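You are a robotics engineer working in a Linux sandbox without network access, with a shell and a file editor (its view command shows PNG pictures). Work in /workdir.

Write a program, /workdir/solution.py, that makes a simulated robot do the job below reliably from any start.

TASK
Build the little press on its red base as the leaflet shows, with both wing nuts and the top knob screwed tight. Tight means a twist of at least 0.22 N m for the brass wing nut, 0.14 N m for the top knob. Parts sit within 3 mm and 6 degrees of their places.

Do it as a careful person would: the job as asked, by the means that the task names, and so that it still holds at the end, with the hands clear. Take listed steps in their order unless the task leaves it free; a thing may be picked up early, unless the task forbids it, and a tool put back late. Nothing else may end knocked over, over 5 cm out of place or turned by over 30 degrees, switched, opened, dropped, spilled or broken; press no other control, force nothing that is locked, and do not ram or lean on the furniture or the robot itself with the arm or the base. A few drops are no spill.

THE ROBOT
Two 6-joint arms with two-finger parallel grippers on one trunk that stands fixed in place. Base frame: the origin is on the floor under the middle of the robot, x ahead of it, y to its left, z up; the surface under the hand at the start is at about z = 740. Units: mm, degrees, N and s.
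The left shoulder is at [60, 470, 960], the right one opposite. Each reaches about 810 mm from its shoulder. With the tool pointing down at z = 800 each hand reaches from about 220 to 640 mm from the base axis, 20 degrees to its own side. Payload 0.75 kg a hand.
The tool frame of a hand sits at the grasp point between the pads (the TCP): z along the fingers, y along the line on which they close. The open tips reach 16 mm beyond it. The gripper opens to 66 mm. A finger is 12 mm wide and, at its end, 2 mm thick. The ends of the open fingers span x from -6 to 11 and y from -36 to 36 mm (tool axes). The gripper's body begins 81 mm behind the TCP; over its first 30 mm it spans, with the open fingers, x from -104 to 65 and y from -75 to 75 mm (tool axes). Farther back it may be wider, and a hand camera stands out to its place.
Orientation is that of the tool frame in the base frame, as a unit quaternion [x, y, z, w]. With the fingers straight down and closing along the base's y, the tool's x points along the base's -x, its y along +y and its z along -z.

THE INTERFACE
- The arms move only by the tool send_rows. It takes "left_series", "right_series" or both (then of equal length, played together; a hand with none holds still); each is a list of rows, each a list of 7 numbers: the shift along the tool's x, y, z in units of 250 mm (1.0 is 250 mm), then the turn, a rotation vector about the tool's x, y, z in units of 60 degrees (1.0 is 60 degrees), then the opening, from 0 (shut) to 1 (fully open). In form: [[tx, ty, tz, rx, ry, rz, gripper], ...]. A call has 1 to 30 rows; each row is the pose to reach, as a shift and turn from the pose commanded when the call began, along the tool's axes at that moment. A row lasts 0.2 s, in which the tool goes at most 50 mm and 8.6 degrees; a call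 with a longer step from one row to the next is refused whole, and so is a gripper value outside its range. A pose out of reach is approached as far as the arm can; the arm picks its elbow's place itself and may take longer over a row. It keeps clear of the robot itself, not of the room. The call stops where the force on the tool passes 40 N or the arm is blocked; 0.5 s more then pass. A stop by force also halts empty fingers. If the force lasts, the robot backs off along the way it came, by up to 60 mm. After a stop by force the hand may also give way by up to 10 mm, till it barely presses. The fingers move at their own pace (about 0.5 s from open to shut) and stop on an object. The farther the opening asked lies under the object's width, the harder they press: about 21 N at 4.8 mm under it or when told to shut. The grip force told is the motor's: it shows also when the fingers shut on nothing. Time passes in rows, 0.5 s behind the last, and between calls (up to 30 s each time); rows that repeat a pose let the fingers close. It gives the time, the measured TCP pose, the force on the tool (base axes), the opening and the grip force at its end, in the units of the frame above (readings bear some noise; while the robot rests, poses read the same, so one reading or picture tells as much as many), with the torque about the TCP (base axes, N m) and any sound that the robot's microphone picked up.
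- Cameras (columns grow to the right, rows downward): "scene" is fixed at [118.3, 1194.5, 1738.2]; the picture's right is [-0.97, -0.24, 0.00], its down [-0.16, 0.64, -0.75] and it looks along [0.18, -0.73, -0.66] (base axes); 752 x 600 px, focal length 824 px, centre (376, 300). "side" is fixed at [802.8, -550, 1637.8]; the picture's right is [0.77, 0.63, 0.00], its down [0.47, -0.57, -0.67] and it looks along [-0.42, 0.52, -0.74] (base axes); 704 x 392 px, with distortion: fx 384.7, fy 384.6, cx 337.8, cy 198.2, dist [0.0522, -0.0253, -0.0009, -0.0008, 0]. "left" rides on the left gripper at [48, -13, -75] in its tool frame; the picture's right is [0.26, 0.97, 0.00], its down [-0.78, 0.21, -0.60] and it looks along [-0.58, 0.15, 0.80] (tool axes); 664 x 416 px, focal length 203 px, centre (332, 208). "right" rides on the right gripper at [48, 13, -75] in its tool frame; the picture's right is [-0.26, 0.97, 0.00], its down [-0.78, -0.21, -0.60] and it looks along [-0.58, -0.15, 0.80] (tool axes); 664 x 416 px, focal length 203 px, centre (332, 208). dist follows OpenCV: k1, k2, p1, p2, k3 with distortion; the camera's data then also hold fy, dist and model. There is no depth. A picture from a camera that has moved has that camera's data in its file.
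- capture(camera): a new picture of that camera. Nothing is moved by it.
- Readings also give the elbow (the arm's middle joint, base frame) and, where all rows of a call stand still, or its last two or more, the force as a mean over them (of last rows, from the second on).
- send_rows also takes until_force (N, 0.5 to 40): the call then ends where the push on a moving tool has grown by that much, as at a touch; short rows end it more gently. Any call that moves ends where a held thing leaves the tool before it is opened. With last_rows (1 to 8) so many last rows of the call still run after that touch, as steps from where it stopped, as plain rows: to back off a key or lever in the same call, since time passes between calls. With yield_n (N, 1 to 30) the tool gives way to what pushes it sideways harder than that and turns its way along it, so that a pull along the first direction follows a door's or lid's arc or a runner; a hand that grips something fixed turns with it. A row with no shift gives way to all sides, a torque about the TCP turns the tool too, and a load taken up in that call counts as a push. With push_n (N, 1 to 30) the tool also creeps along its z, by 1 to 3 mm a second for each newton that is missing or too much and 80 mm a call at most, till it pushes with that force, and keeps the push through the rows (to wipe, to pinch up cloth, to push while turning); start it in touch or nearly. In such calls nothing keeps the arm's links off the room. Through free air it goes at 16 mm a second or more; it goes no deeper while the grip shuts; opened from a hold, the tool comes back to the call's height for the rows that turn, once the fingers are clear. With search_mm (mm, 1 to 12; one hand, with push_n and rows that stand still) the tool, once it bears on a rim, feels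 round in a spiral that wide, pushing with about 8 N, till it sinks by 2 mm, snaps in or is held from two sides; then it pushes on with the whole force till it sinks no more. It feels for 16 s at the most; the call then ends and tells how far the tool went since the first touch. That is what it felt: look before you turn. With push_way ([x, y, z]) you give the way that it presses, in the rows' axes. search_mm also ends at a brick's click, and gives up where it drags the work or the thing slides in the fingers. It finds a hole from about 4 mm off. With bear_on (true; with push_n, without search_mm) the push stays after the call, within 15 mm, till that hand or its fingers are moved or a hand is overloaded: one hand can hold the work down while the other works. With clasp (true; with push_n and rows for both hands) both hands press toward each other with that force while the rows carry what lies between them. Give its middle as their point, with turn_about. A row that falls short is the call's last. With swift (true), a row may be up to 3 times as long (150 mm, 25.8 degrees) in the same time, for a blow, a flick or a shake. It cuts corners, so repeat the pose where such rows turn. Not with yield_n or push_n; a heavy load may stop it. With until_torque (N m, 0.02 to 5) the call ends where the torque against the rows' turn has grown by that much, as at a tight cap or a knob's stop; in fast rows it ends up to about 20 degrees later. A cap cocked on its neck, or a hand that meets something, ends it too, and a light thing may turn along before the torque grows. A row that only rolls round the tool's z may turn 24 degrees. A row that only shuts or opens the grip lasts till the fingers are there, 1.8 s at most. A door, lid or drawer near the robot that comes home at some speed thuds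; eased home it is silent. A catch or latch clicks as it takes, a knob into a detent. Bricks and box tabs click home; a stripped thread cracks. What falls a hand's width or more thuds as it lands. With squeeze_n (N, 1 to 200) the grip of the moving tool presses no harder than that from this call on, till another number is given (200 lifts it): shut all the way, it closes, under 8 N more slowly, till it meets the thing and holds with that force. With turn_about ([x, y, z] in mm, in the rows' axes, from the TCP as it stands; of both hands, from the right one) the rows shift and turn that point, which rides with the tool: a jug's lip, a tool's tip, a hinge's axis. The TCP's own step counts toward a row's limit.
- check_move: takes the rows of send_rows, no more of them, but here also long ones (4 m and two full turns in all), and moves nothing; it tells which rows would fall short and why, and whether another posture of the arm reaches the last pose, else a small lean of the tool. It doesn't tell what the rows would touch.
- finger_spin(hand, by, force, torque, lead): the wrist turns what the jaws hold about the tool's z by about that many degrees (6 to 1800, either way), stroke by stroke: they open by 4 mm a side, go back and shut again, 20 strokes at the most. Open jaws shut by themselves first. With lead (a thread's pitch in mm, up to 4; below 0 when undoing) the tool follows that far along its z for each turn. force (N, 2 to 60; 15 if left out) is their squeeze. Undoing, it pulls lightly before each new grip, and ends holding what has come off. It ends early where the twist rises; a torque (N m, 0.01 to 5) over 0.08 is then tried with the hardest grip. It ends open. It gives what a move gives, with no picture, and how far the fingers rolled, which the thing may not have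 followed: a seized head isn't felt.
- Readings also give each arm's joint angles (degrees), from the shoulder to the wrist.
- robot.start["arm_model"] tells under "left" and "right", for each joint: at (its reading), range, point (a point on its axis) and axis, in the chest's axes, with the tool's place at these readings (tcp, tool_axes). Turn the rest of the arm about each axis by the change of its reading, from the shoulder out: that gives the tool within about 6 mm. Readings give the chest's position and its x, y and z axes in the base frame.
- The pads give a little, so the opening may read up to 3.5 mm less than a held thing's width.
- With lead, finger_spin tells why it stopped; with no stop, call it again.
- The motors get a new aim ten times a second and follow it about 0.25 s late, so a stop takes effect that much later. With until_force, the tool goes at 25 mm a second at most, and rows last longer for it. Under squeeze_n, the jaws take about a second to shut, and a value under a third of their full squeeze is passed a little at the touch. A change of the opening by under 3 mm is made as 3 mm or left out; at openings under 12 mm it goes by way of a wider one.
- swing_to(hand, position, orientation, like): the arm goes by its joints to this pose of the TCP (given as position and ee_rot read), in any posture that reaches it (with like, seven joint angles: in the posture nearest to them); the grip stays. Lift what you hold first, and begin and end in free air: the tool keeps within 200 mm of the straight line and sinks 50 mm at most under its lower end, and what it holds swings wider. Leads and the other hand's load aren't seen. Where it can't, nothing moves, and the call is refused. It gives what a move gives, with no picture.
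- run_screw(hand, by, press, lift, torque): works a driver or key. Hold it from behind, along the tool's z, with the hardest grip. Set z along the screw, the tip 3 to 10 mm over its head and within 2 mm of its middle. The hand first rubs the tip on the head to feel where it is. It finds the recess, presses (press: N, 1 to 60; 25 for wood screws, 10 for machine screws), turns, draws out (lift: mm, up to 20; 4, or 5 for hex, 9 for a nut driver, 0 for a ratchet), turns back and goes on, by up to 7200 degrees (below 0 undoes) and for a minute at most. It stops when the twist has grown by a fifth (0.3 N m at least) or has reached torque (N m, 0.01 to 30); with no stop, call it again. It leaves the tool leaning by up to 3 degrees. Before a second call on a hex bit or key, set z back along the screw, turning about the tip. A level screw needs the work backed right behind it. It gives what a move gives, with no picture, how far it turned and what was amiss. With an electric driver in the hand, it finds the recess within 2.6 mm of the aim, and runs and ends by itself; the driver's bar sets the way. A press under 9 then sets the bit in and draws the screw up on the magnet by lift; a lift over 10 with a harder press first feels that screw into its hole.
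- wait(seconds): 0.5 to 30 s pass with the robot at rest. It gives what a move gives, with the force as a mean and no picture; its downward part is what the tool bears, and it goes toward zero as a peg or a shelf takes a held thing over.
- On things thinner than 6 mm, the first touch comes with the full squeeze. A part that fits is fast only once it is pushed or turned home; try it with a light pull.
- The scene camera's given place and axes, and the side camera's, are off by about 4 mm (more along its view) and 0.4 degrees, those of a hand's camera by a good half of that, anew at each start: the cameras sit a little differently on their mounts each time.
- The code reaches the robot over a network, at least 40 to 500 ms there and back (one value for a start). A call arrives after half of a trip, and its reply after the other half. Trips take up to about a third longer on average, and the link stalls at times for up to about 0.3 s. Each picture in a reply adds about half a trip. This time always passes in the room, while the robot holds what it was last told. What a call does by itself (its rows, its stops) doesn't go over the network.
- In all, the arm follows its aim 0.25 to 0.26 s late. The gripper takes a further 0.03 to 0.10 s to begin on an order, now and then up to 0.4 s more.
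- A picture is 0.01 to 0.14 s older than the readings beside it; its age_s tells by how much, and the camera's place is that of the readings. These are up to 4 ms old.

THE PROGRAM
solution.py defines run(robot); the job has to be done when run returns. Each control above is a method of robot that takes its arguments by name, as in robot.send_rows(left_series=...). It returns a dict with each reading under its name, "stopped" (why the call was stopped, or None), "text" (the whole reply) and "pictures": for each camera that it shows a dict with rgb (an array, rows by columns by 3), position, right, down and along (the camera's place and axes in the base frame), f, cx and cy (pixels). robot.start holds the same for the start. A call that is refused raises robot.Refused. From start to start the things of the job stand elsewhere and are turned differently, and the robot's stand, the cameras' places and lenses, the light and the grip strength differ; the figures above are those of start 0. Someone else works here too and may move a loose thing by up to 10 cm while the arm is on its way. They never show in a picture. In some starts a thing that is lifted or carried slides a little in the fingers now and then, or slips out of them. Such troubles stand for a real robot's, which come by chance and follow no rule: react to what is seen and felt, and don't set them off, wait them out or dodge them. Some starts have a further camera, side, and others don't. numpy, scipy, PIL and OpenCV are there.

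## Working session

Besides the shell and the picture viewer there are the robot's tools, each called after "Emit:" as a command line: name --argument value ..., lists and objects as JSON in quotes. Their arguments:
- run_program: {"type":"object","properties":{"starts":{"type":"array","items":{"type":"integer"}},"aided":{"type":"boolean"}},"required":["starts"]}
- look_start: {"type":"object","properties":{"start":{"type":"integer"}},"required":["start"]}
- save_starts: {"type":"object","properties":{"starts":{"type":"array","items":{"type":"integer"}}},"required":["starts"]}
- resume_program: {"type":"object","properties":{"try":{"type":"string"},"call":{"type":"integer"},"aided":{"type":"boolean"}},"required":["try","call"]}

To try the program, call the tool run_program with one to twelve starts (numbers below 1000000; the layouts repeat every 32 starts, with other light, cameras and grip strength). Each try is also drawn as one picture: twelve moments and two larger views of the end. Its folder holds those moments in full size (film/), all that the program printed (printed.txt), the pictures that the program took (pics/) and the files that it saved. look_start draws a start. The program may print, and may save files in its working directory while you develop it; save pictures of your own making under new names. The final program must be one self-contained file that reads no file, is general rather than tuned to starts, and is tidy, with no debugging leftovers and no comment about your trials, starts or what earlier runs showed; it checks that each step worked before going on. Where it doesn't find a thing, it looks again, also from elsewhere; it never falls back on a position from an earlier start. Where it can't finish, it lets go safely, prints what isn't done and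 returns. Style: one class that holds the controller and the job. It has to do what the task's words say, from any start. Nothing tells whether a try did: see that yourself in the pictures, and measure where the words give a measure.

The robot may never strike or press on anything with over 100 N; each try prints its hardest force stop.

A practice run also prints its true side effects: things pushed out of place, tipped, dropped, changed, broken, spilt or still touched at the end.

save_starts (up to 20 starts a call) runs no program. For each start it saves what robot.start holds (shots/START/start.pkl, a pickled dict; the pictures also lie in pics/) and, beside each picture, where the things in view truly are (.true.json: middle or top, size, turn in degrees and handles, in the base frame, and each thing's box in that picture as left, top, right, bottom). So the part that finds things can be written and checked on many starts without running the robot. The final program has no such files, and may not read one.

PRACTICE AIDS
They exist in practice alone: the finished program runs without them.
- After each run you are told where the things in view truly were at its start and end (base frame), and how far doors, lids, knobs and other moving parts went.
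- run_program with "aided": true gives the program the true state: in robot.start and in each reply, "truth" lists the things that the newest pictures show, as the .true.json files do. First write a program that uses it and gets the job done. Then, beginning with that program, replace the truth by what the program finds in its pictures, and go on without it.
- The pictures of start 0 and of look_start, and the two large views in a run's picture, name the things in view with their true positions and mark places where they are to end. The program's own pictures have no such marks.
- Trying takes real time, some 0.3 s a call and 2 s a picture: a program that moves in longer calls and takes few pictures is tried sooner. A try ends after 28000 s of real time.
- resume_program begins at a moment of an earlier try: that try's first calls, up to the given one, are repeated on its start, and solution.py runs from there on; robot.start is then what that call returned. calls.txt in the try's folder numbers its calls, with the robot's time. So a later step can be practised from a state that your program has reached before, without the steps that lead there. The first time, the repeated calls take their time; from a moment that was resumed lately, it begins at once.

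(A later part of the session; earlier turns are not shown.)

```bash
cd /workdir; wc -l dev/src/*.py; cat dev/src/65_hands.py
```

```text
   197 dev/src/10_head.py
   147 dev/src/20_shapes.py
   223 dev/src/30_vision.py
   133 dev/src/40_room.py
   237 dev/src/50_plan.py
   154 dev/src/55_find.py
   156 dev/src/60_control.py
   456 dev/src/65_hands.py
   297 dev/src/70_job.py
  2000 total
    def bodies(self, *without):
        """The shapes and poses of all that stands on the table."""
        fixed = [(SHAPES[name], pose) for name, pose in (('base', self.base), ('leaflet', self.leaflet))
                 if pose is not None]
        away = (*without, *(arm.held for arm in self.arms))
        return fixed + [(part.kind.shape, part.pose) for part in self.parts if all(part is not it for it in away)]

    def forget(self, part):
        self.mistakes.append((part.kind, apply(part.pose, part.kind.middle)[:2]))
        self.parts = [other for other in self.parts if other is not part]

    def travel(self, arm, tool):
        """Takes the tool to a pose through free air, with the other arm out of the way."""
        for other in self.arms:
            if other is not arm:
                self.park(other)
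        self.go_round(arm, joints_for(arm, tool))

    def park(self, arm):
        if not arm.parked:
            self.go_round(arm, PARKED * arm.mirror)
            arm.parked = True

    @staticmethod
    def outline(arm):
        """Points on the fingers and on what they hold."""
        points = finger_points(max(arm.gap, arm.opening * FULL_GAP))
        return np.vstack([points, apply(arm.grip, arm.held.kind.points)]) if arm.held else points

    def go_round(self, arm, joints):
        path = room_in_joints(joints) > -8 and find_path(arm, joints, self.outline(arm), height_map(self.bodies()))
        if not path:
            raise RuntimeError('there is no free way')
        arm.parked = False
        self.drive(arm, path, hold=1)

    def slide(self, arm, *goals):
        """Takes the tool through poses along straight lines."""
        path = [arm.joints]
        for goal in goals:
            path += list(straight(arm, tool_pose(arm, path[-1]), goal))
        self.drive(arm, path[1:])

    def stand_off(self, arm, tool, away):
        """A tool pose drawn back along its axis, or upward where there is more room that way."""
        ways = [away * np.array(way) for way in (-tool[:3, Z], (0, 0, 1), -tool[:3, Z] / 2)]
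        tools = np.array([shift(*way) @ tool for way in ways])
        joints = joints_for(arm, tools)
        clear = arm_clearance(arm, np.nan_to_num(joints), self.outline(arm), height_map(self.bodies()))
        return tools[(np.minimum(clear, 6) + np.minimum(room_in_joints(joints) + 5, 0) * 5 - (0, 0.5, 3)).argmax()]

    def back_off(self, arm, away):
        self.slide(arm, self.stand_off(arm, tool_pose(arm), away))

    @staticmethod
    def nudged(arm, ways, twists, point):
        """The motors' aims that shift a point of the tool by each of the ways, and turn it about the upright.

        The sideways part is left to the wrist, whose joints have the least play.
        """
        aim = forward(arm.aim)
        wrist, lever = apply(aim, -HAND[:3, 3]), aim[:3, :3] @ (point + HAND[:3, 3])
        poses = []
        for way, twist in zip(np.reshape(ways, (-1, 3)), np.ravel(twists)):
            spin = (np.radians(twist) * lever + (-way[1], way[0], 0)) / lever[2]
            rise = shift(z=way[2] - np.cross(spin, lever)[2])
            poses.append(rise @ from_twist(np.r_[wrist, np.degrees(spin)]) @ shift(*-wrist) @ aim)
        aims = backward(np.array(poses))
        if np.isnan(aims).any():
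            raise RuntimeError('it is out of reach')
        return aims

    def nudge(self, arm, ways, twists, point):
        if self.send(arm, self.nudged(arm, ways, twists, point)):
            raise RuntimeError('the arm was stopped on its way')

    @staticmethod
    def miss(arm, goal, point):
        tool = tool_pose(arm)
        return apply(goal, point) - apply(tool, point), to_twist(goal @ inverse(tool))[3:]

    @staticmethod
    def upward_force(arm):
        return arm.reply[arm.side + '_contact_force'][2]

    def bears(self, arm):
        return self.upward_force(arm) > arm.free_force + 4

    def step_down(self, arm, goal, point, depth):
        """One step down, steered toward goal. Returns how far the tool sank."""
        way, spin = self.miss(arm, goal, point)
        self.nudge(arm, (*np.clip(0.7 * way[:2], -2, 2), -depth), 0.6 * spin[2], point)
        sunk = self.miss(arm, goal, point)[0][2] - way[2]
        if depth > 1 and sunk > 0.7 * depth:
            arm.free_force = np.clip((arm.free_force + self.upward_force(arm)) / 2, 2, 8)
        return sunk

    def settle(self, arm, goal, within, below, point=FINGERTIP):
        """Brings the tool to a pose from above, till a point of it is within so much sideways and in height.

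        Returns whether it had to move.
        """
        touches = 0
        for step in range(14):
            way, spin = self.miss(arm, goal, point)
            aside, loose = np.hypot(*way[:2]), 1 + step / 10 + 0.5 * (touches > 0)
            if (aside < within * loose and abs(spin[2]) < (within + 0.3) * loose
                    and -below - 2.5 * (touches > 0) < way[2] < below * loose):
                return step > 0
            if touches > 1 or not -14 < way[2] < below * loose or aside > 7 or np.linalg.norm(spin) > 3:
                self.slide(arm, *[shift(z=up) @ goal for up in ((16, 7) if way[2] > -14 else (7,))])
                touches = 0
            else:
                depth = max(-0.6 * way[2], 0)
                stuck = self.step_down(arm, goal, point, depth) < 0.5 * depth
                touches = touches + 1 if stuck and self.bears(arm) else 0
        raise RuntimeError('the hand does not come to rest in its place')

    def lower(self, arm, goal, point, slack=0.0, deepest=6):
        """Steers the tool down till it bears on something. Returns how high over goal it stays."""
        while (height := -self.miss(arm, goal, point)[0][2]) > -deepest and slack < (3 if self.bears(arm) else 13):
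            slack = max(slack + 2.5 - self.step_down(arm, goal, point, 2.5), 0)
        return height

    def wiggle(self, arm, radius, twist, point):
        """Circles with a point of the tool, while it also swings to and fro about the upright."""
        angles = np.arange(1, 17) * np.pi / 4
        radii = radius * np.minimum(1, np.linspace(0.4, 1.4, 16))
        ways = np.c_[radii * np.cos(angles), radii * np.sin(angles), 0 * angles]
        self.nudge(arm, np.vstack([ways, np.zeros(3)]), np.r_[twist * np.sin(1.5 * angles), 0], point)

    # -------------------------------------------------------------- looking

    def look(self, arm):
        picture = self.robot.capture(camera=arm.side)['pictures'][arm.side]
        arm.joints = backward(inverse(arm.shoulder) @ given_pose(picture) @ inverse(arm.given_mount))
        view = make_view(picture, tool_pose(arm) @ arm.mount)
        hide_fingers(view, arm.mount, arm.gap)
        return view

    def fixed_view(self, camera):
        picture = self.robot.capture(camera=camera)['pictures'][camera]
        return make_view(picture, given_pose(picture))

    def fixed_views(self):
        """Pictures of the cameras in the room, each set right by the base once that is known."""
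        views = [self.fixed_view(camera) for camera in self.cameras]
        return views if self.base is None else self.set_right(views)

    def set_right(self, views):
        sound = []
        for view in views:
            fit = fit_base(view, self.base, spread(10, 10, 4, .3, .3, .3), 25, self.bodies()[2:])
            if fit.quality > 0.25 and fit.weight > 80:
                view.pose = self.base @ inverse(fit.pose) @ view.pose
                sound.append(view)
        return sound

    def survey(self, round_number):
        """Pictures of the whole table, from other places in each round."""
        views = []
        for arm in self.arms:
            self.set_opening(arm, FULL_GAP)
            for joints in SURVEY + ELSEWHERE[round_number % len(ELSEWHERE)]:
                with suppress(RuntimeError):
                    self.travel(arm, tool_pose(arm, joints * arm.mirror))
                    views.append(self.look(arm))
            self.park(arm)
        return views + self.fixed_views()

    def take_stock(self):
        """Finds the loose parts: those that are still where they were, and the others anew."""
        for round_number in range(len(ELSEWHERE)):
            views = self.survey(round_number)
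            if round_number == 0:
                self.leaflet = next(pose for pose in (find_leaflet(views, self.base), self.leaflet) if pose is not None)
                self.parts = [part for part in self.parts if part.seat is not None or self.is_there(part, views)]
            for name in 2 * ('wheel', 'hoop', 'beam', 'stave', 'nut', 'knob', 'plate'):
                while self.missing(KINDS[name]) and self.find_another(KINDS[name], views):
                    pass
            if not any(map(self.missing, KINDS.values())):
                return

    def is_there(self, part, views):
        others = self.bodies(part)
        fits = [fit_part(view, part.kind, part.pose, spread(1, 1, 1, .5, .5, 1), others)
                for view in nearest_views(views, part.kind, spot_of(part.kind, part.pose), others)]
        return bool(fits) and np.mean([fit.quality for fit in fits]) > 0.35

    def missing(self, kind):
        return len(kind.seats) - sum(part.kind is kind for part in self.parts)

    def find_another(self, kind, views):
        """Adds the likeliest part of this kind that the pictures show on the table. Returns whether there is one."""
        best, most = None, 0.0
        for place, score in islice(likely_places(views, kind.name, self.bodies()), 4):
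            score *= 0.6 ** sum(other is kind and np.linalg.norm(at - place) < 20 for other, at in self.mistakes)
            if 0.7 * score > most:
                pose, quality = identify(views, kind, place, self.bodies())
                middles = [(apply(part.pose, part.kind.middle) - apply(pose, kind.middle))[:2] for part in self.parts]
                if quality > 0.28 and quality * score > most and all(np.linalg.norm(way) > 12 for way in middles):
                    best, most = pose, quality * score
        if most:
            self.parts.append(SimpleNamespace(kind=kind, pose=best, seat=None, done=False, turned=0.0, contrast=0.0))
        return most > 0

    def measure(self, view, part, guesses, slides, doubt):
        """Fits a part to a picture, from its present pose and from the likeliest of the guesses."""
        others = self.bodies(part)
        fit = fit_part(view, part.kind, part.pose, doubt, others)
        for guess in search_shape([view], part.kind.shape, guesses, slides, others)[:2]:
            if np.abs(to_twist(inverse(fit.pose) @ guess)).max() > 2:
                other = fit_part(view, part.kind, guess, 4 * doubt, others)
                swing = tilt_of(inverse(part.pose) @ other.pose)
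                if other.sound and other.quality > fit.sound * (fit.quality + 0.03 + swing / 120):
                    fit = other
        if fit.sound:
            part.pose = fit.pose
        return fit

    def measure_lying(self, arm, part, reach):
        """Measures a part that has been lying about, in whichever way it may have come to lie."""
        view, kind = self.look(arm), part.kind
        fit = self.measure(view, part, [part.pose], level_slides(reach, 1.5), spread(2, 2, 1, 1, 1, 4))
        other, = fit_resting([view], kind, spot_of(kind, part.pose), reach, self.bodies(part))
        if other.sound and other.quality > fit.quality + 0.03:
            ways = [other.pose, other.pose @ END_FOR_END] if kind.name == 'stave' else [other.pose]
            nearest = max(ways, key=lambda way: way[:3, Z] @ part.pose[:3, Z])
            part.contrast *= nearest[:3, Z] @ part.pose[:3, Z] > 0.8
            part.pose = nearest
        elif not fit.sound:
            self.forget(part)
            raise RuntimeError('it is not where it was')
        if kind.name == 'stave':
            part.contrast = min(part.contrast, 0.7) + band_contrast(view, part.pose, self.bodies(part))

    def tell_ends(self, part):
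        """A stave's outline is much the same end for end: tells its foot from its top by its dark bands."""
        for arm, view in islice(self.look_round(self.arms, apply(part.pose, part.kind.middle), (80, 110), 8), 5):
            if self.measure(view, part, [part.pose], level_slides(6, 1), spread(2, 2, 1, 2, 2, 4)).sound:
                part.contrast += band_contrast(view, part.pose, self.bodies(part))
            if abs(part.contrast) > 0.9:
                break
        if part.contrast < 0:
            part.pose = part.pose @ END_FOR_END
        part.contrast = 1.0

    def measure_held(self, arm, view, *grips):
        """Measures how a part sits in the fingers, in which it may have slid or swung."""
        part, tool = arm.held, tool_pose(arm)
        part.pose = tool @ arm.grip
        swings = np.r_[turn(Y, np.arange(-24, 25, 8)), turn(X, np.array([-18, -12, -6, 6, 12, 18]))]
        wide_swings = turn(Y, np.arange(-90, 91, 7.5))
        lever = np.kron(np.eye(2), part.pose[:3, :3]) @ carry_over(inverse(arm.grip) @ shift(*PAD))
        doubt = lever @ spread(1.5, .15, 1.5, .7, 1.5, .2 + arm.plan.width / 50) @ lever.T
        for turns in (swings, wide_swings):
            guesses = tool @ np.array([*shift(*PAD) @ turns @ shift(*-PAD) @ arm.grip, *grips])
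            if self.measure(view, part, guesses, level_slides(6, 1) @ tool[:3, [X, Z, Y]].T, doubt).sound:
                break
        arm.grip = inverse(tool) @ part.pose

    def base_error(self, view, others):
        """The move that takes the base from where it is to where this picture has it."""
        fit = fit_shape(view, SHAPES['base'], self.base, spread(.7, .7, .7, .15, .15, .15), others, (3, 2, 2))
        return fit.pose @ inverse(self.base) if fit.quality > 0.3 else np.eye(4)

    def sight_seat(self, view, part, place, rise=0):
        """Whether a picture shows a part at its place in the press; it is then taken to be there."""
        error = self.base_error(view, self.bodies()[2:])
        fit = fit_seated(view, part.kind, error @ place, rise, self.bodies(part))
        off = to_twist(inverse(error @ place) @ fit.pose)
        plain = fit.sound and (part.kind.name != 'hoop' or fit.quality > 0.52)
        if plain and np.linalg.norm(off[:2]) < 2.5 and tilt_of(fit.pose) < 5:
            part.pose = place @ shift(z=off[2] * (rise > 0)) @ turn(Z, yaw_of(inverse(place) @ fit.pose) * part.kind.round)
            return True
        return False

    def check_seat(self, arm, part, place, rise=0):
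        """Makes sure that a part is at its place, looking from elsewhere if need be, or finds how it lies instead."""
        views = [self.look(arm)]
        others = self.look_round(self.arms, apply(place, part.kind.middle), (80, 110), 8)
        while not self.sight_seat(views[-1], part, place, rise):
            if len(views) == 3 or (more := next(others, None)) is None:
                guesses = [shift(z=up) @ place for up in (0, 6, 12)]
                if not any([self.measure(view, part, guesses, level_slides(8, 1), spread(2, 2, 3, 3, 3, 4)).sound
                            for view in views]):
                    self.forget(part)
                raise RuntimeError('it does not sit right')
            views.append(more[1])

    # -------------------------------------------------------------- taking and setting down

    @staticmethod
    def grasp_pose(plan):
        """The tool pose for a grasp on a part as it lies, with the fingertips clear of the table."""
        part, level = plan.part, levelled(plan.part.kind, plan.part.pose) @ plan.grasp
        tool = shift(*apply(part.pose @ plan.grasp, PAD) - apply(level, PAD)) @ level
        lowest = apply(tool, finger_points(plan.width + part.kind.spare))[:, 2].min()
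        return shift(z=max(TABLE_Z + 1.5 - lowest, 0)) @ tool

    def pick_up(self, plan):
        """Takes a part in the planned grasp. Returns False if it lies otherwise than the plan assumed."""
        arm, part, planned = plan.arm, plan.part, self.grasp_pose(plan)
        self.set_opening(arm, FULL_GAP)
        self.travel(arm, self.stand_off(arm, planned, 95 if part.kind.name == 'beam' else 60))
        self.measure_lying(arm, part, 20)
        if part.kind.name == 'stave' and part.contrast < 0.35:
            self.tell_ends(part)
            return False
        change = to_twist(inverse(planned) @ self.grasp_pose(plan))
        if np.linalg.norm(change[:3]) > 9 or np.linalg.norm(change[3:]) > 12:
            return False
        self.set_opening(arm, plan.width + part.kind.spare)
        self.slide(arm, self.stand_off(arm, self.grasp_pose(plan), 25))
        self.measure(self.look(arm), part, [part.pose], level_slides(6, 1), spread(2, 2, .7, .7, .7, 4))
        goal = self.grasp_pose(plan)
        self.settle(arm, goal, 1.0, 2.0)
        if tilt_of(part.pose) > 45 and apply(goal, FINGERTIP)[2] < TABLE_Z + 8:
            self.lower(arm, goal, FINGERTIP)
            self.relax(arm)
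        self.set_gap(arm, 0, hold=2)
        leeway = 9 if part.kind.name == 'nut' and plan.seat is None else 4
        if abs(arm.gap + 1 - plan.width) > leeway or arm.gap < plan.width / 2:
            self.set_gap(arm, plan.width + part.kind.spare)
            raise RuntimeError('the grip missed')
        untouched = inverse(tool_pose(arm)) @ part.pose
        off = to_twist(shift(*-PAD) @ untouched @ plan.grasp @ shift(*PAD))
        arm.held, arm.plan = part, plan
        arm.grip = shift(*PAD) @ from_twist(off * (1, 0, 1, 1, 1, 0)) @ shift(*-PAD) @ inverse(plan.grasp)
        self.draw_near(arm)
        self.slide(arm, shift(z=18) @ tool_pose(arm))
        self.measure_held(arm, self.look(arm), untouched)
        return True

    def draw_near(self, arm):
        """Slides the gripped part over the free table toward the shoulder, till that is strong enough to lift it."""
        tool, weight = tool_pose(arm), arm.held.kind.weight
        if strain(arm.joints, weight) < MOST_STRAIN + 0.3:
            return
        share, facing = np.linspace(0, 2, 31), arm.stand @ turn(Z, arm.joints[0])
        swings = turn(Z, np.outer(np.arange(-21, 22, 1.5), np.minimum(share, 1)))
        paths = joints_for(arm, facing @ swings @ shift(-120 * np.maximum(share - 1, 0)) @ inverse(facing) @ tool)
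        clear = arm_clearance(arm, np.nan_to_num(paths).reshape(-1, 6), self.outline(arm), height_map(self.bodies()))
        clear = np.minimum.accumulate(np.where(room_in_joints(paths) > -6, clear.reshape(-1, len(share)), -2), 1)
        lengths = np.linalg.norm(paths - arm.joints, axis=2)
        costs = np.maximum(strain(paths, weight), MOST_STRAIN) + lengths / 300 - np.minimum(clear, 6) / 20
        way, end = np.unravel_index(np.where(clear > 0, costs, np.inf).argmin(), costs.shape)
        self.drive(arm, paths[way, :end + 1], free=False, slow=2)

    @staticmethod
    def tool_for(arm, target):
        """The tool pose that puts the held part at target; a round part may stay turned as it is."""
        spin = yaw_of(arm.plan.grasp @ arm.grip) if arm.held.kind.round else 0
        return target @ turn(Z, spin) @ inverse(arm.grip)

    def let_go(self, arm, spare):
        part = arm.held
        part.pose = tool_pose(arm) @ arm.grip
        self.relax(arm)
        arm.held, arm.free_force = None, 3.5
        self.set_gap(arm, arm.plan.width + spare, hold=1)
        self.back_off(arm, 85 if part.kind.name == 'beam' else 45)

    def set_down(self, arm, target):
        """Sets the held part down on the table; one that is to tip into its rest is not pressed on it."""
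        self.travel(arm, shift(z=25) @ self.tool_for(arm, target))
        self.measure_held(arm, self.look(arm))
        goal = self.tool_for(arm, target)
        self.slide(arm, shift(z=6) @ goal)
        tipping = nearest_rest(arm.held.kind, target)[2, :3] @ target[2, :3] < 0.98
        self.lower(arm, goal, arm.grip[:3, 3], deepest=-1 if tipping else 6)
        self.let_go(arm, arm.held.kind.spare)

    def put_aside(self, arm):
        """Sets the held part down on a free spot, as upright as the grip allows, or where it came from."""
        kind, layers = arm.held.kind, height_map(self.bodies())
        puts = np.vstack([[levelled(kind, arm.plan.origin)], free_places(kind, kind.stands, layers, self.base)[0]])
        costs = station_costs(arm, puts @ inverse(arm.grip), arm.plan.width + kind.spare, 15, layers, 8, kind.weight)
        for best in (costs + tilt_of(puts) / 10).argsort()[:4]:
            with suppress(RuntimeError):
                if arm.held:
                    self.set_down(arm, puts[best])
        if arm.held:
            self.lower(arm, shift(z=TABLE_Z - arm.held.pose[2, 3]) @ tool_pose(arm), FINGERTIP)
            self.let_go(arm, kind.spare)

    def relay(self, plan):
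        """Sets the held part down on the table, to be taken again in another grasp."""
        self.set_down(plan.arm, plan.target)
        plan.part.pose = plan.rest
        self.measure_lying(plan.arm, plan.part, 20)

    # -------------------------------------------------------------- fitting parts into the press

    def sight_place(self, arm, target):
        """Looks at the held part and at the base. Returns the tool pose that puts the part at target."""
        view = self.look(arm)
        self.measure_held(arm, view)
        error = self.base_error(view, self.bodies()[2:] + [(arm.held.kind.shape, arm.held.pose)])
        goal = self.tool_for(arm, error @ target)
        if abs(to_twist(arm.grip @ arm.plan.grasp)[4]) > 10:
            layers = height_map(self.bodies())
            if np.isinf(station_costs(arm, (shift(z=2) @ goal)[None], arm.gap, 25, layers, 1)):
                raise RuntimeError('it has swung too far in the fingers')
        return goal

    def bring_in(self, plan):
        """Lowers the held part into its place, aiming a little to another side in each further attempt."""
        arm, kind = plan.arm, plan.part.kind
        self.travel(arm, shift(z=kind.entry + 25) @ self.tool_for(arm, plan.target))
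        for attempt in range(7):
            pivot = shift(z=kind.foot[2] or 400) @ turn(Z, 137.5 * attempt)
            target = plan.target @ pivot @ turn(X, np.degrees(1.4 * (attempt > 1) / pivot[2, 3])) @ inverse(pivot)
            goal = self.sight_place(arm, target)
            self.slide(arm, *[shift(z=kind.entry + up) @ goal for up in (20, 11)])
            goal = self.sight_place(arm, target)
            point = apply(arm.grip, kind.foot)
            self.settle(arm, shift(z=kind.entry + 6) @ goal, 0.7, 4, point)
            over_staves = apply(goal, finger_points(arm.gap))[:, 2].min() - TABLE_Z - FLOOR_Z - STAVE_HEIGHT
            deepest = np.clip(over_staves - 2.5, -1.5, 6) if kind.name == 'hoop' else 6
            left = self.lower(arm, goal, point, 0, deepest)
            for radius in (2, 3.5):
                if left > 2.5:
                    self.wiggle(arm, radius, 0.6 * radius * (kind.name == 'beam'), point)
                    left = self.lower(arm, goal, point, 2, deepest)
            if left < 2.5 and (not kind.pitch or self.catch_thread(arm, point)):
                return
            self.slide(arm, shift(z=kind.entry + 12 - max(left, 0)) @ tool_pose(arm))
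        raise RuntimeError('it does not go in')

    def catch_thread(self, arm, point):
        """Gives the held part its first turn on the stud, and tries with a light pull whether it holds."""
        tool = tool_pose(arm)
        axis = apply(tool, point)
        turns = turn(Z, -np.linspace(0, FIRST_TURN, 10)[1:])
        path = joints_for(arm, shift(*axis - (0, 0, 2)) @ turns @ shift(*-axis) @ tool)
        self.drive(arm, path[np.logical_and.accumulate(room_in_joints(path) > -7)], free=False)
        height = apply(tool_pose(arm), point)[2]
        for _ in range(12):
            self.nudge(arm, (0, 0, 3), 0, point)
            if self.upward_force(arm) < -10:
                return True
            if apply(tool_pose(arm), point)[2] > height + 4:
                break
        return False

    def fit_in(self, plan):
        arm, part, kind = plan.arm, plan.part, plan.part.kind
        self.bring_in(plan)
        self.let_go(arm, 11 if kind.name == 'hoop' else kind.spare if kind.pitch else 16)
        place = plan.target if kind.pitch else shift(z=-kind.drop) @ plan.target
        part.pose = place
        self.check_seat(arm, part, place)
        part.seat, part.done = plan.seat, not kind.pitch
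        self.shunned[kind.name][:] = 0
```

```bash
cd /workdir; cat dev/src/70_job.py
```

```text
    # -------------------------------------------------------------- screwing

    def driver_pose(self, part, axis_at, gap):
        """The arm and tool pose, as upright as reach allows, from which the wrist can turn a part."""
        layers, choices = height_map(self.bodies(part)), []
        for arm in self.arms:
            toward = axis_at - arm.shoulder[:3, 3]
            bearing = np.degrees(np.arctan2(toward[1], toward[0]))
            for lean in np.arange(0, 41, 2.0):
                rise = lean / 12 if part.kind.name == 'nut' else 0
                tool = shift(*axis_at + (0, 0, rise)) @ turn(Z, bearing) @ turn(Y, -lean) @ DOWN @ shift(z=-10)
                joints = np.tile(joints_for(arm, tool), (9, 1))
                joints[:, 5] = np.linspace(-160, 160, 9)
                if min(room_in_joints(joints[4]), room_in_joints(joints_for(arm, tool @ shift(z=-32))) + 7) > 2:
                    clear = arm_clearance(arm, joints, finger_points(gap) - (0, 0, 8), layers).min()
                    choices.append((lean + 30 * (clear < 0), lean, arm, tool_pose(arm, joints[4])))
        if not choices:
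            raise RuntimeError('it is out of reach')
        return min(choices, key=lambda choice: choice[0])[1:]

    def turn_wrist(self, arm, roll, first=(), **options):
        """Rolls the wrist to an angle, after the aims in first. Returns whether it was stopped."""
        stopped = self.send(arm, [*first, np.r_[arm.aim[:5], roll]], **options)
        if stopped:
            arm.aim = arm.joints + joint_play(arm.joints)[0]
        return bool(stopped)

    def rest(self, arm, **options):
        """Relaxes a free arm. If it then moves, that tells where its motors truly aim."""
        before = arm.joints
        self.relax(arm, **options)
        arm.aim = arm.aim + 1.2 * (arm.joints - before)

    def reach_back(self, arm, goal, gap, roll):
        """Opens the fingers, rolls back, and steers the tool to its place over the stud, off which it creeps."""
        self.set_opening(arm, gap)
        self.rest(arm, squeeze_n=200)
        if self.turn_wrist(arm, roll) and self.turn_wrist(arm, roll):
            raise RuntimeError('the fingers are caught')
        for _ in range(3):
            if self.settle(arm, goal @ turn(Z, roll), 1.5, 2.5, ON_AXIS):
                self.rest(arm)
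            if abs(self.miss(arm, goal, ON_AXIS)[0][2]) < 3.5:
                return

    @staticmethod
    def twist(arm):
        """The torque with which the wrist tightens, in N m."""
        return -np.dot(arm.reply[arm.side + '_ft_torque'], tool_pose(arm)[:3, Z])

    def take_over(self, arm, tool, part, seat, gap, roll):
        """Brings the open fingers, rolled so, round a part on its stud. Returns the unrolled tool's pose for that."""
        self.set_opening(arm, gap)
        self.travel(arm, tool @ turn(Z, roll) @ shift(z=-32))
        view = self.look(arm)
        self.sight_seat(view, part, seat, part.kind.drop)
        goal = self.base_error(view, self.bodies()[2:]) @ tool
        self.slide(arm, goal @ turn(Z, roll) @ shift(z=-8))
        self.settle(arm, shift(z=1.5) @ goal @ turn(Z, roll), 1.0, 1.5, ON_AXIS)
        return goal

    def tighten(self, arm, target, last):
        """Rolls on in small steps while the twist grows. Returns whether it has reached the target."""
        twists = [0.0]
        while arm.aim[5] < last and (len(twists) < 8 or max(twists[-4:]) > 0.12):
            self.turn_wrist(arm, arm.aim[5] + 3.5)
            twists.append(self.twist(arm))
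            if sum(twists[-2:]) > 2 * target or twists[-1] > target + 0.06:
                return True
        return False

    def screw_nut(self, part, seat):
        """Runs a wing nut down with the fingers set like a fork beside its boss, and tightens it."""
        _, arm, tool = self.driver_pose(part, seat[:3, 3] + (0, 0, 15), 56)
        goal = self.take_over(arm, tool, part, seat, 56, wrap(yaw_of(inverse(tool) @ part.pose) + 75, 180) - 75)
        free = yaw_of(inverse(tool) @ part.pose)
        for _ in range(24):
            start = wrap(free + 75, 180) - 75
            part.turned += 180
            self.reach_back(arm, goal, 56, start)
            self.set_opening(arm, 26)
            self.turn_wrist(arm, max(start, min(start + 60, -70)), [arm.aim])
            while arm.aim[5] < 100 and self.turn_wrist(arm, 105, until_torque=0.12):
                if self.tighten(arm, TIGHT['nut'], 166):
                    self.turn_wrist(arm, arm.joints[5] - 12)
                    return arm
            free = arm.joints[5] - 50
            self.turn_wrist(arm, arm.joints[5] - 8)
        raise RuntimeError('it does not come tight')

    def screw_knob(self, part, seat):
        """Runs the knob down in a light grip, which slips when it seats, and tightens it in a hard one."""
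        lean, arm, tool = self.driver_pose(part, seat[:3, 3] + (0, 0, 15), 40)
        swing = np.interp(lean, (4, 14, 20), (150, 80, 45))
        goal = self.take_over(arm, tool, part, seat, 40, -swing)
        for _ in range(12):
            turns = max(part.kind.drop / part.kind.pitch - part.turned / 360, 0.8)
            for _ in range(round(turns * 180 / swing)):
                self.grip_knob(arm, goal, -swing, 8)
                self.turn_wrist(arm, swing)
                part.turned += 2 * swing
            self.grip_knob(arm, goal, -30, 200)
            if self.tighten(arm, TIGHT['knob'], 45):
                self.turn_wrist(arm, arm.joints[5])
                self.set_gap(arm, 40)
                return arm
        raise RuntimeError('it does not come tight')

    def grip_knob(self, arm, goal, roll, squeeze):
        self.reach_back(arm, goal, 40, roll)
        self.set_gap(arm, 0, squeeze_n=squeeze)
        if not 22 < arm.gap < 32:
            raise RuntimeError('the grip missed')

    def screw_down(self, part):
        seat = self.base @ part.kind.seats[part.seat]
        arm = (self.screw_nut if part.kind.name == 'nut' else self.screw_knob)(part, seat)
        self.back_off(arm, 40)
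        if part.turned < 0.85 * 360 * part.kind.drop / part.kind.pitch:
            raise RuntimeError('it binds before its seat')
        self.check_seat(arm, part, seat)
        part.done = True

    # -------------------------------------------------------------- planning

    def loose(self, kind):
        return [part for part in self.parts if part.kind is kind and part.seat is None]

    def press(self):
        """The bodies on the table without the loose parts."""
        return self.bodies(*[part for part in self.parts if part.seat is None])

    def open_seats(self, kind):
        taken = [part.seat for part in self.parts if part.kind is kind]
        return [number for number in range(len(kind.seats)) if number not in taken]

    def start_costs(self, part, layers):
        kind = part.kind
        costs = grasp_costs(self.arms, kind, levelled(kind, part.pose)[None], kind.spare, 15, layers)[0]
        return costs + kind.costs + self.shunned[kind.name]

    def plan_direct(self, part, number, layers):
        """The best move that takes a part straight to a seat."""
        goals, at_goals = goal_costs(self.arms, part.kind, self.base @ part.kind.seats[number], layers)
        upright = 0 if tilt_of(part.pose) < 12 else np.inf
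        plan = plan_leg(self.arms, part, self.start_costs(part, layers), goals, goals, at_goals + upright)
        plan.seat = number
        return plan

    def plan_relay(self, parts, number, press, keep_free=()):
        """The best move that sets one of the parts down where it can be taken on to a seat of this press."""
        kind = parts[0].kind
        _, at_goals = goal_costs(self.arms, kind, self.base @ kind.seats[number], height_map(press))
        layers = height_map([*self.bodies(), *press, *keep_free])
        ways = kind.stands[:1] if all(tilt_of(part.pose) < 12 for part in parts) else kind.stands
        puts, stands = free_places(kind, ways, layers, self.base)
        if not len(puts):
            return SimpleNamespace(cost=np.inf)
        onward = relay_costs(self.arms, kind, puts, stands, at_goals, layers)
        return cheapest(plan_leg(self.arms, part, self.start_costs(part, height_map(self.bodies(part))),
                                 puts, stands, onward) for part in parts)

    def plan_fitting(self, kind):
        """The next move for a part of this kind, toward the seat that is hardest to get at."""
        layers = height_map(self.press())
        at_seats = {number: goal_costs(self.arms, kind, self.base @ kind.seats[number], layers)[1].min()
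                    for number in self.open_seats(kind)}
        number = max(at_seats, key=at_seats.get)
        best = cheapest(self.plan_direct(part, number, height_map(self.bodies(part))) for part in self.loose(kind))
        if best.cost > at_seats[number] + RELAY_COST + 1:
            best = cheapest([best, self.plan_relay(self.loose(kind), number, self.press())])
        if not np.isfinite(best.cost):
            raise RuntimeError('no grasp can be found for it')
        return best

    def plan_ahead(self, kind):
        """A move that gets a part out of a place where it would be shut in when its turn comes, or None."""
        kinds, between_arms = list(KINDS.values()), (ELBOW_ROOM, shift(self.base[0, 3] - TABLE_FRONT, 0, TABLE_Z))
        for step in range(list(KINDS).index(kind.name), len(kinds)):
            earlier = kinds[:step + (kinds[step].name == 'stave')]
            press = [(other.shape, self.base @ seat) for other in earlier for seat in other.seats]
            gone = [part for part in self.parts if part.kind.name in list(KINDS)[:step + 1]]
            for part in self.loose(kinds[step]):
                then = self.start_costs(part, height_map(self.bodies(*gone) + press)).min()
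                if then < 8:
                    continue
                now = self.start_costs(part, height_map(self.bodies(part))).min()
                for other in self.in_the_way(part, min(now, then)):
                    keep_free = [*press, between_arms, (ELBOW_ROOM, spot_of(part.kind, part.pose))]
                    if (plan := self.plan_relay([other], 0, self.press(), keep_free)).cost < 40:
                        return plan
                if then > now + 4:
                    if (plan := self.plan_relay([part], 0, self.press() + press, [between_arms])).cost < then + 25:
                        return plan
        return None

    def in_the_way(self, part, cost):
        """The loose parts that stand in the way of a grasp on a part that is much better than this cost."""
        alone = self.start_costs(part, height_map(self.press()))
        if cost < max(alone.min() + 6, 16):
            return []
        return [other for other in self.parts if other.seat is None and other is not part
                and self.start_costs(part, height_map(self.press() + [(other.kind.shape, other.pose)]))
                .flat[alone.argmin()] > alone.min() + 3]

    def shun(self, plan):
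        """Makes a grasp that has failed, and those like it, dearer."""
        kind = plan.part.kind
        apart = to_twist(inverse(plan.grasp) @ kind.grasps)
        like = np.exp(-np.square(apart / np.repeat([15, 25], 3)).sum(1))
        self.shunned[kind.name][[arm is plan.arm for arm in self.arms]] += 2.5 * like

    # -------------------------------------------------------------- the job

    def get_bearings(self):
        views = [make_view(picture, given_pose(picture)) for picture in self.robot.start['pictures'].values()]
        for arm in self.arms:
            self.park(arm)
        fixed = self.fixed_views()
        self.base = find_base(fixed)
        if self.base is None:
            self.base = find_base(views + fixed + [self.look(arm) for arm in self.arms])
        if self.base is None:
            self.base = find_base(self.survey(0))
        if self.base is None:
            raise RuntimeError('the base is nowhere to be seen')
        self.leaflet = self.base @ shift(225)
        self.leaflet = next(pose for pose in (find_leaflet(self.set_right(fixed) or fixed, self.base), self.leaflet)
                            if pose is not None)
        for arm in self.arms:
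            self.calibrate_on_base(arm)
        self.take_stock()

    def undone(self):
        """The kinds of part that are not yet all in place, in the leaflet's order."""
        return [kind for kind in KINDS.values()
                if sum(part.kind is kind and part.done for part in self.parts) < len(kind.seats)]

    def advance(self, kind):
        """Makes the next move of the step for this kind of part."""
        for part in self.parts:
            if part.seat is not None and not part.done:
                return self.screw_down(part)
        if not self.loose(kind):
            raise RuntimeError('it is nowhere to be seen')
        plan = self.plan_ahead(kind) or self.plan_fitting(kind)
        try:
            if self.pick_up(plan):
                (self.relay if plan.seat is None else self.fit_in)(plan)
        except RuntimeError:
            if any(part is plan.part for part in self.parts):
                self.shun(plan)
            raise

    def withdraw(self):
        """Puts back what the hands hold and takes them clear."""
        for arm in self.arms:
            if arm.held:
                with suppress(RuntimeError):
                    self.slide(arm, shift(z=arm.held.kind.entry + 15) @ tool_pose(arm))
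            if arm.held:
                self.put_aside(arm)
            if not arm.parked:
                with suppress(RuntimeError):
                    if not arm.held and arm.opening == 0:
                        self.set_gap(arm, arm.gap + 10, squeeze_n=200)
                    self.back_off(arm, 40)
                self.park(arm)

    def build(self):
        self.get_bearings()
        setbacks = 0
        for _ in range(MOST_MOVES):
            if not self.undone() or setbacks > MOST_SETBACKS:
                return
            kind = self.undone()[0]
            try:
                self.advance(kind)
            except RuntimeError as trouble:
                print(f'{kind.name}: {trouble}')
                setbacks += 1
                self.withdraw()
                self.take_stock()

    def run(self):
        try:
            self.build()
        except (RuntimeError, self.robot.Refused) as trouble:
            print(f'Cannot go on: {trouble}')
        with suppress(RuntimeError, self.robot.Refused):
            self.withdraw()
        names = [kind.name for kind in self.undone()]
        print('Not done: ' + ', '.join(names) if names else 'The press is built.')


def run(robot):
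    PressBuilder(robot).run()
```

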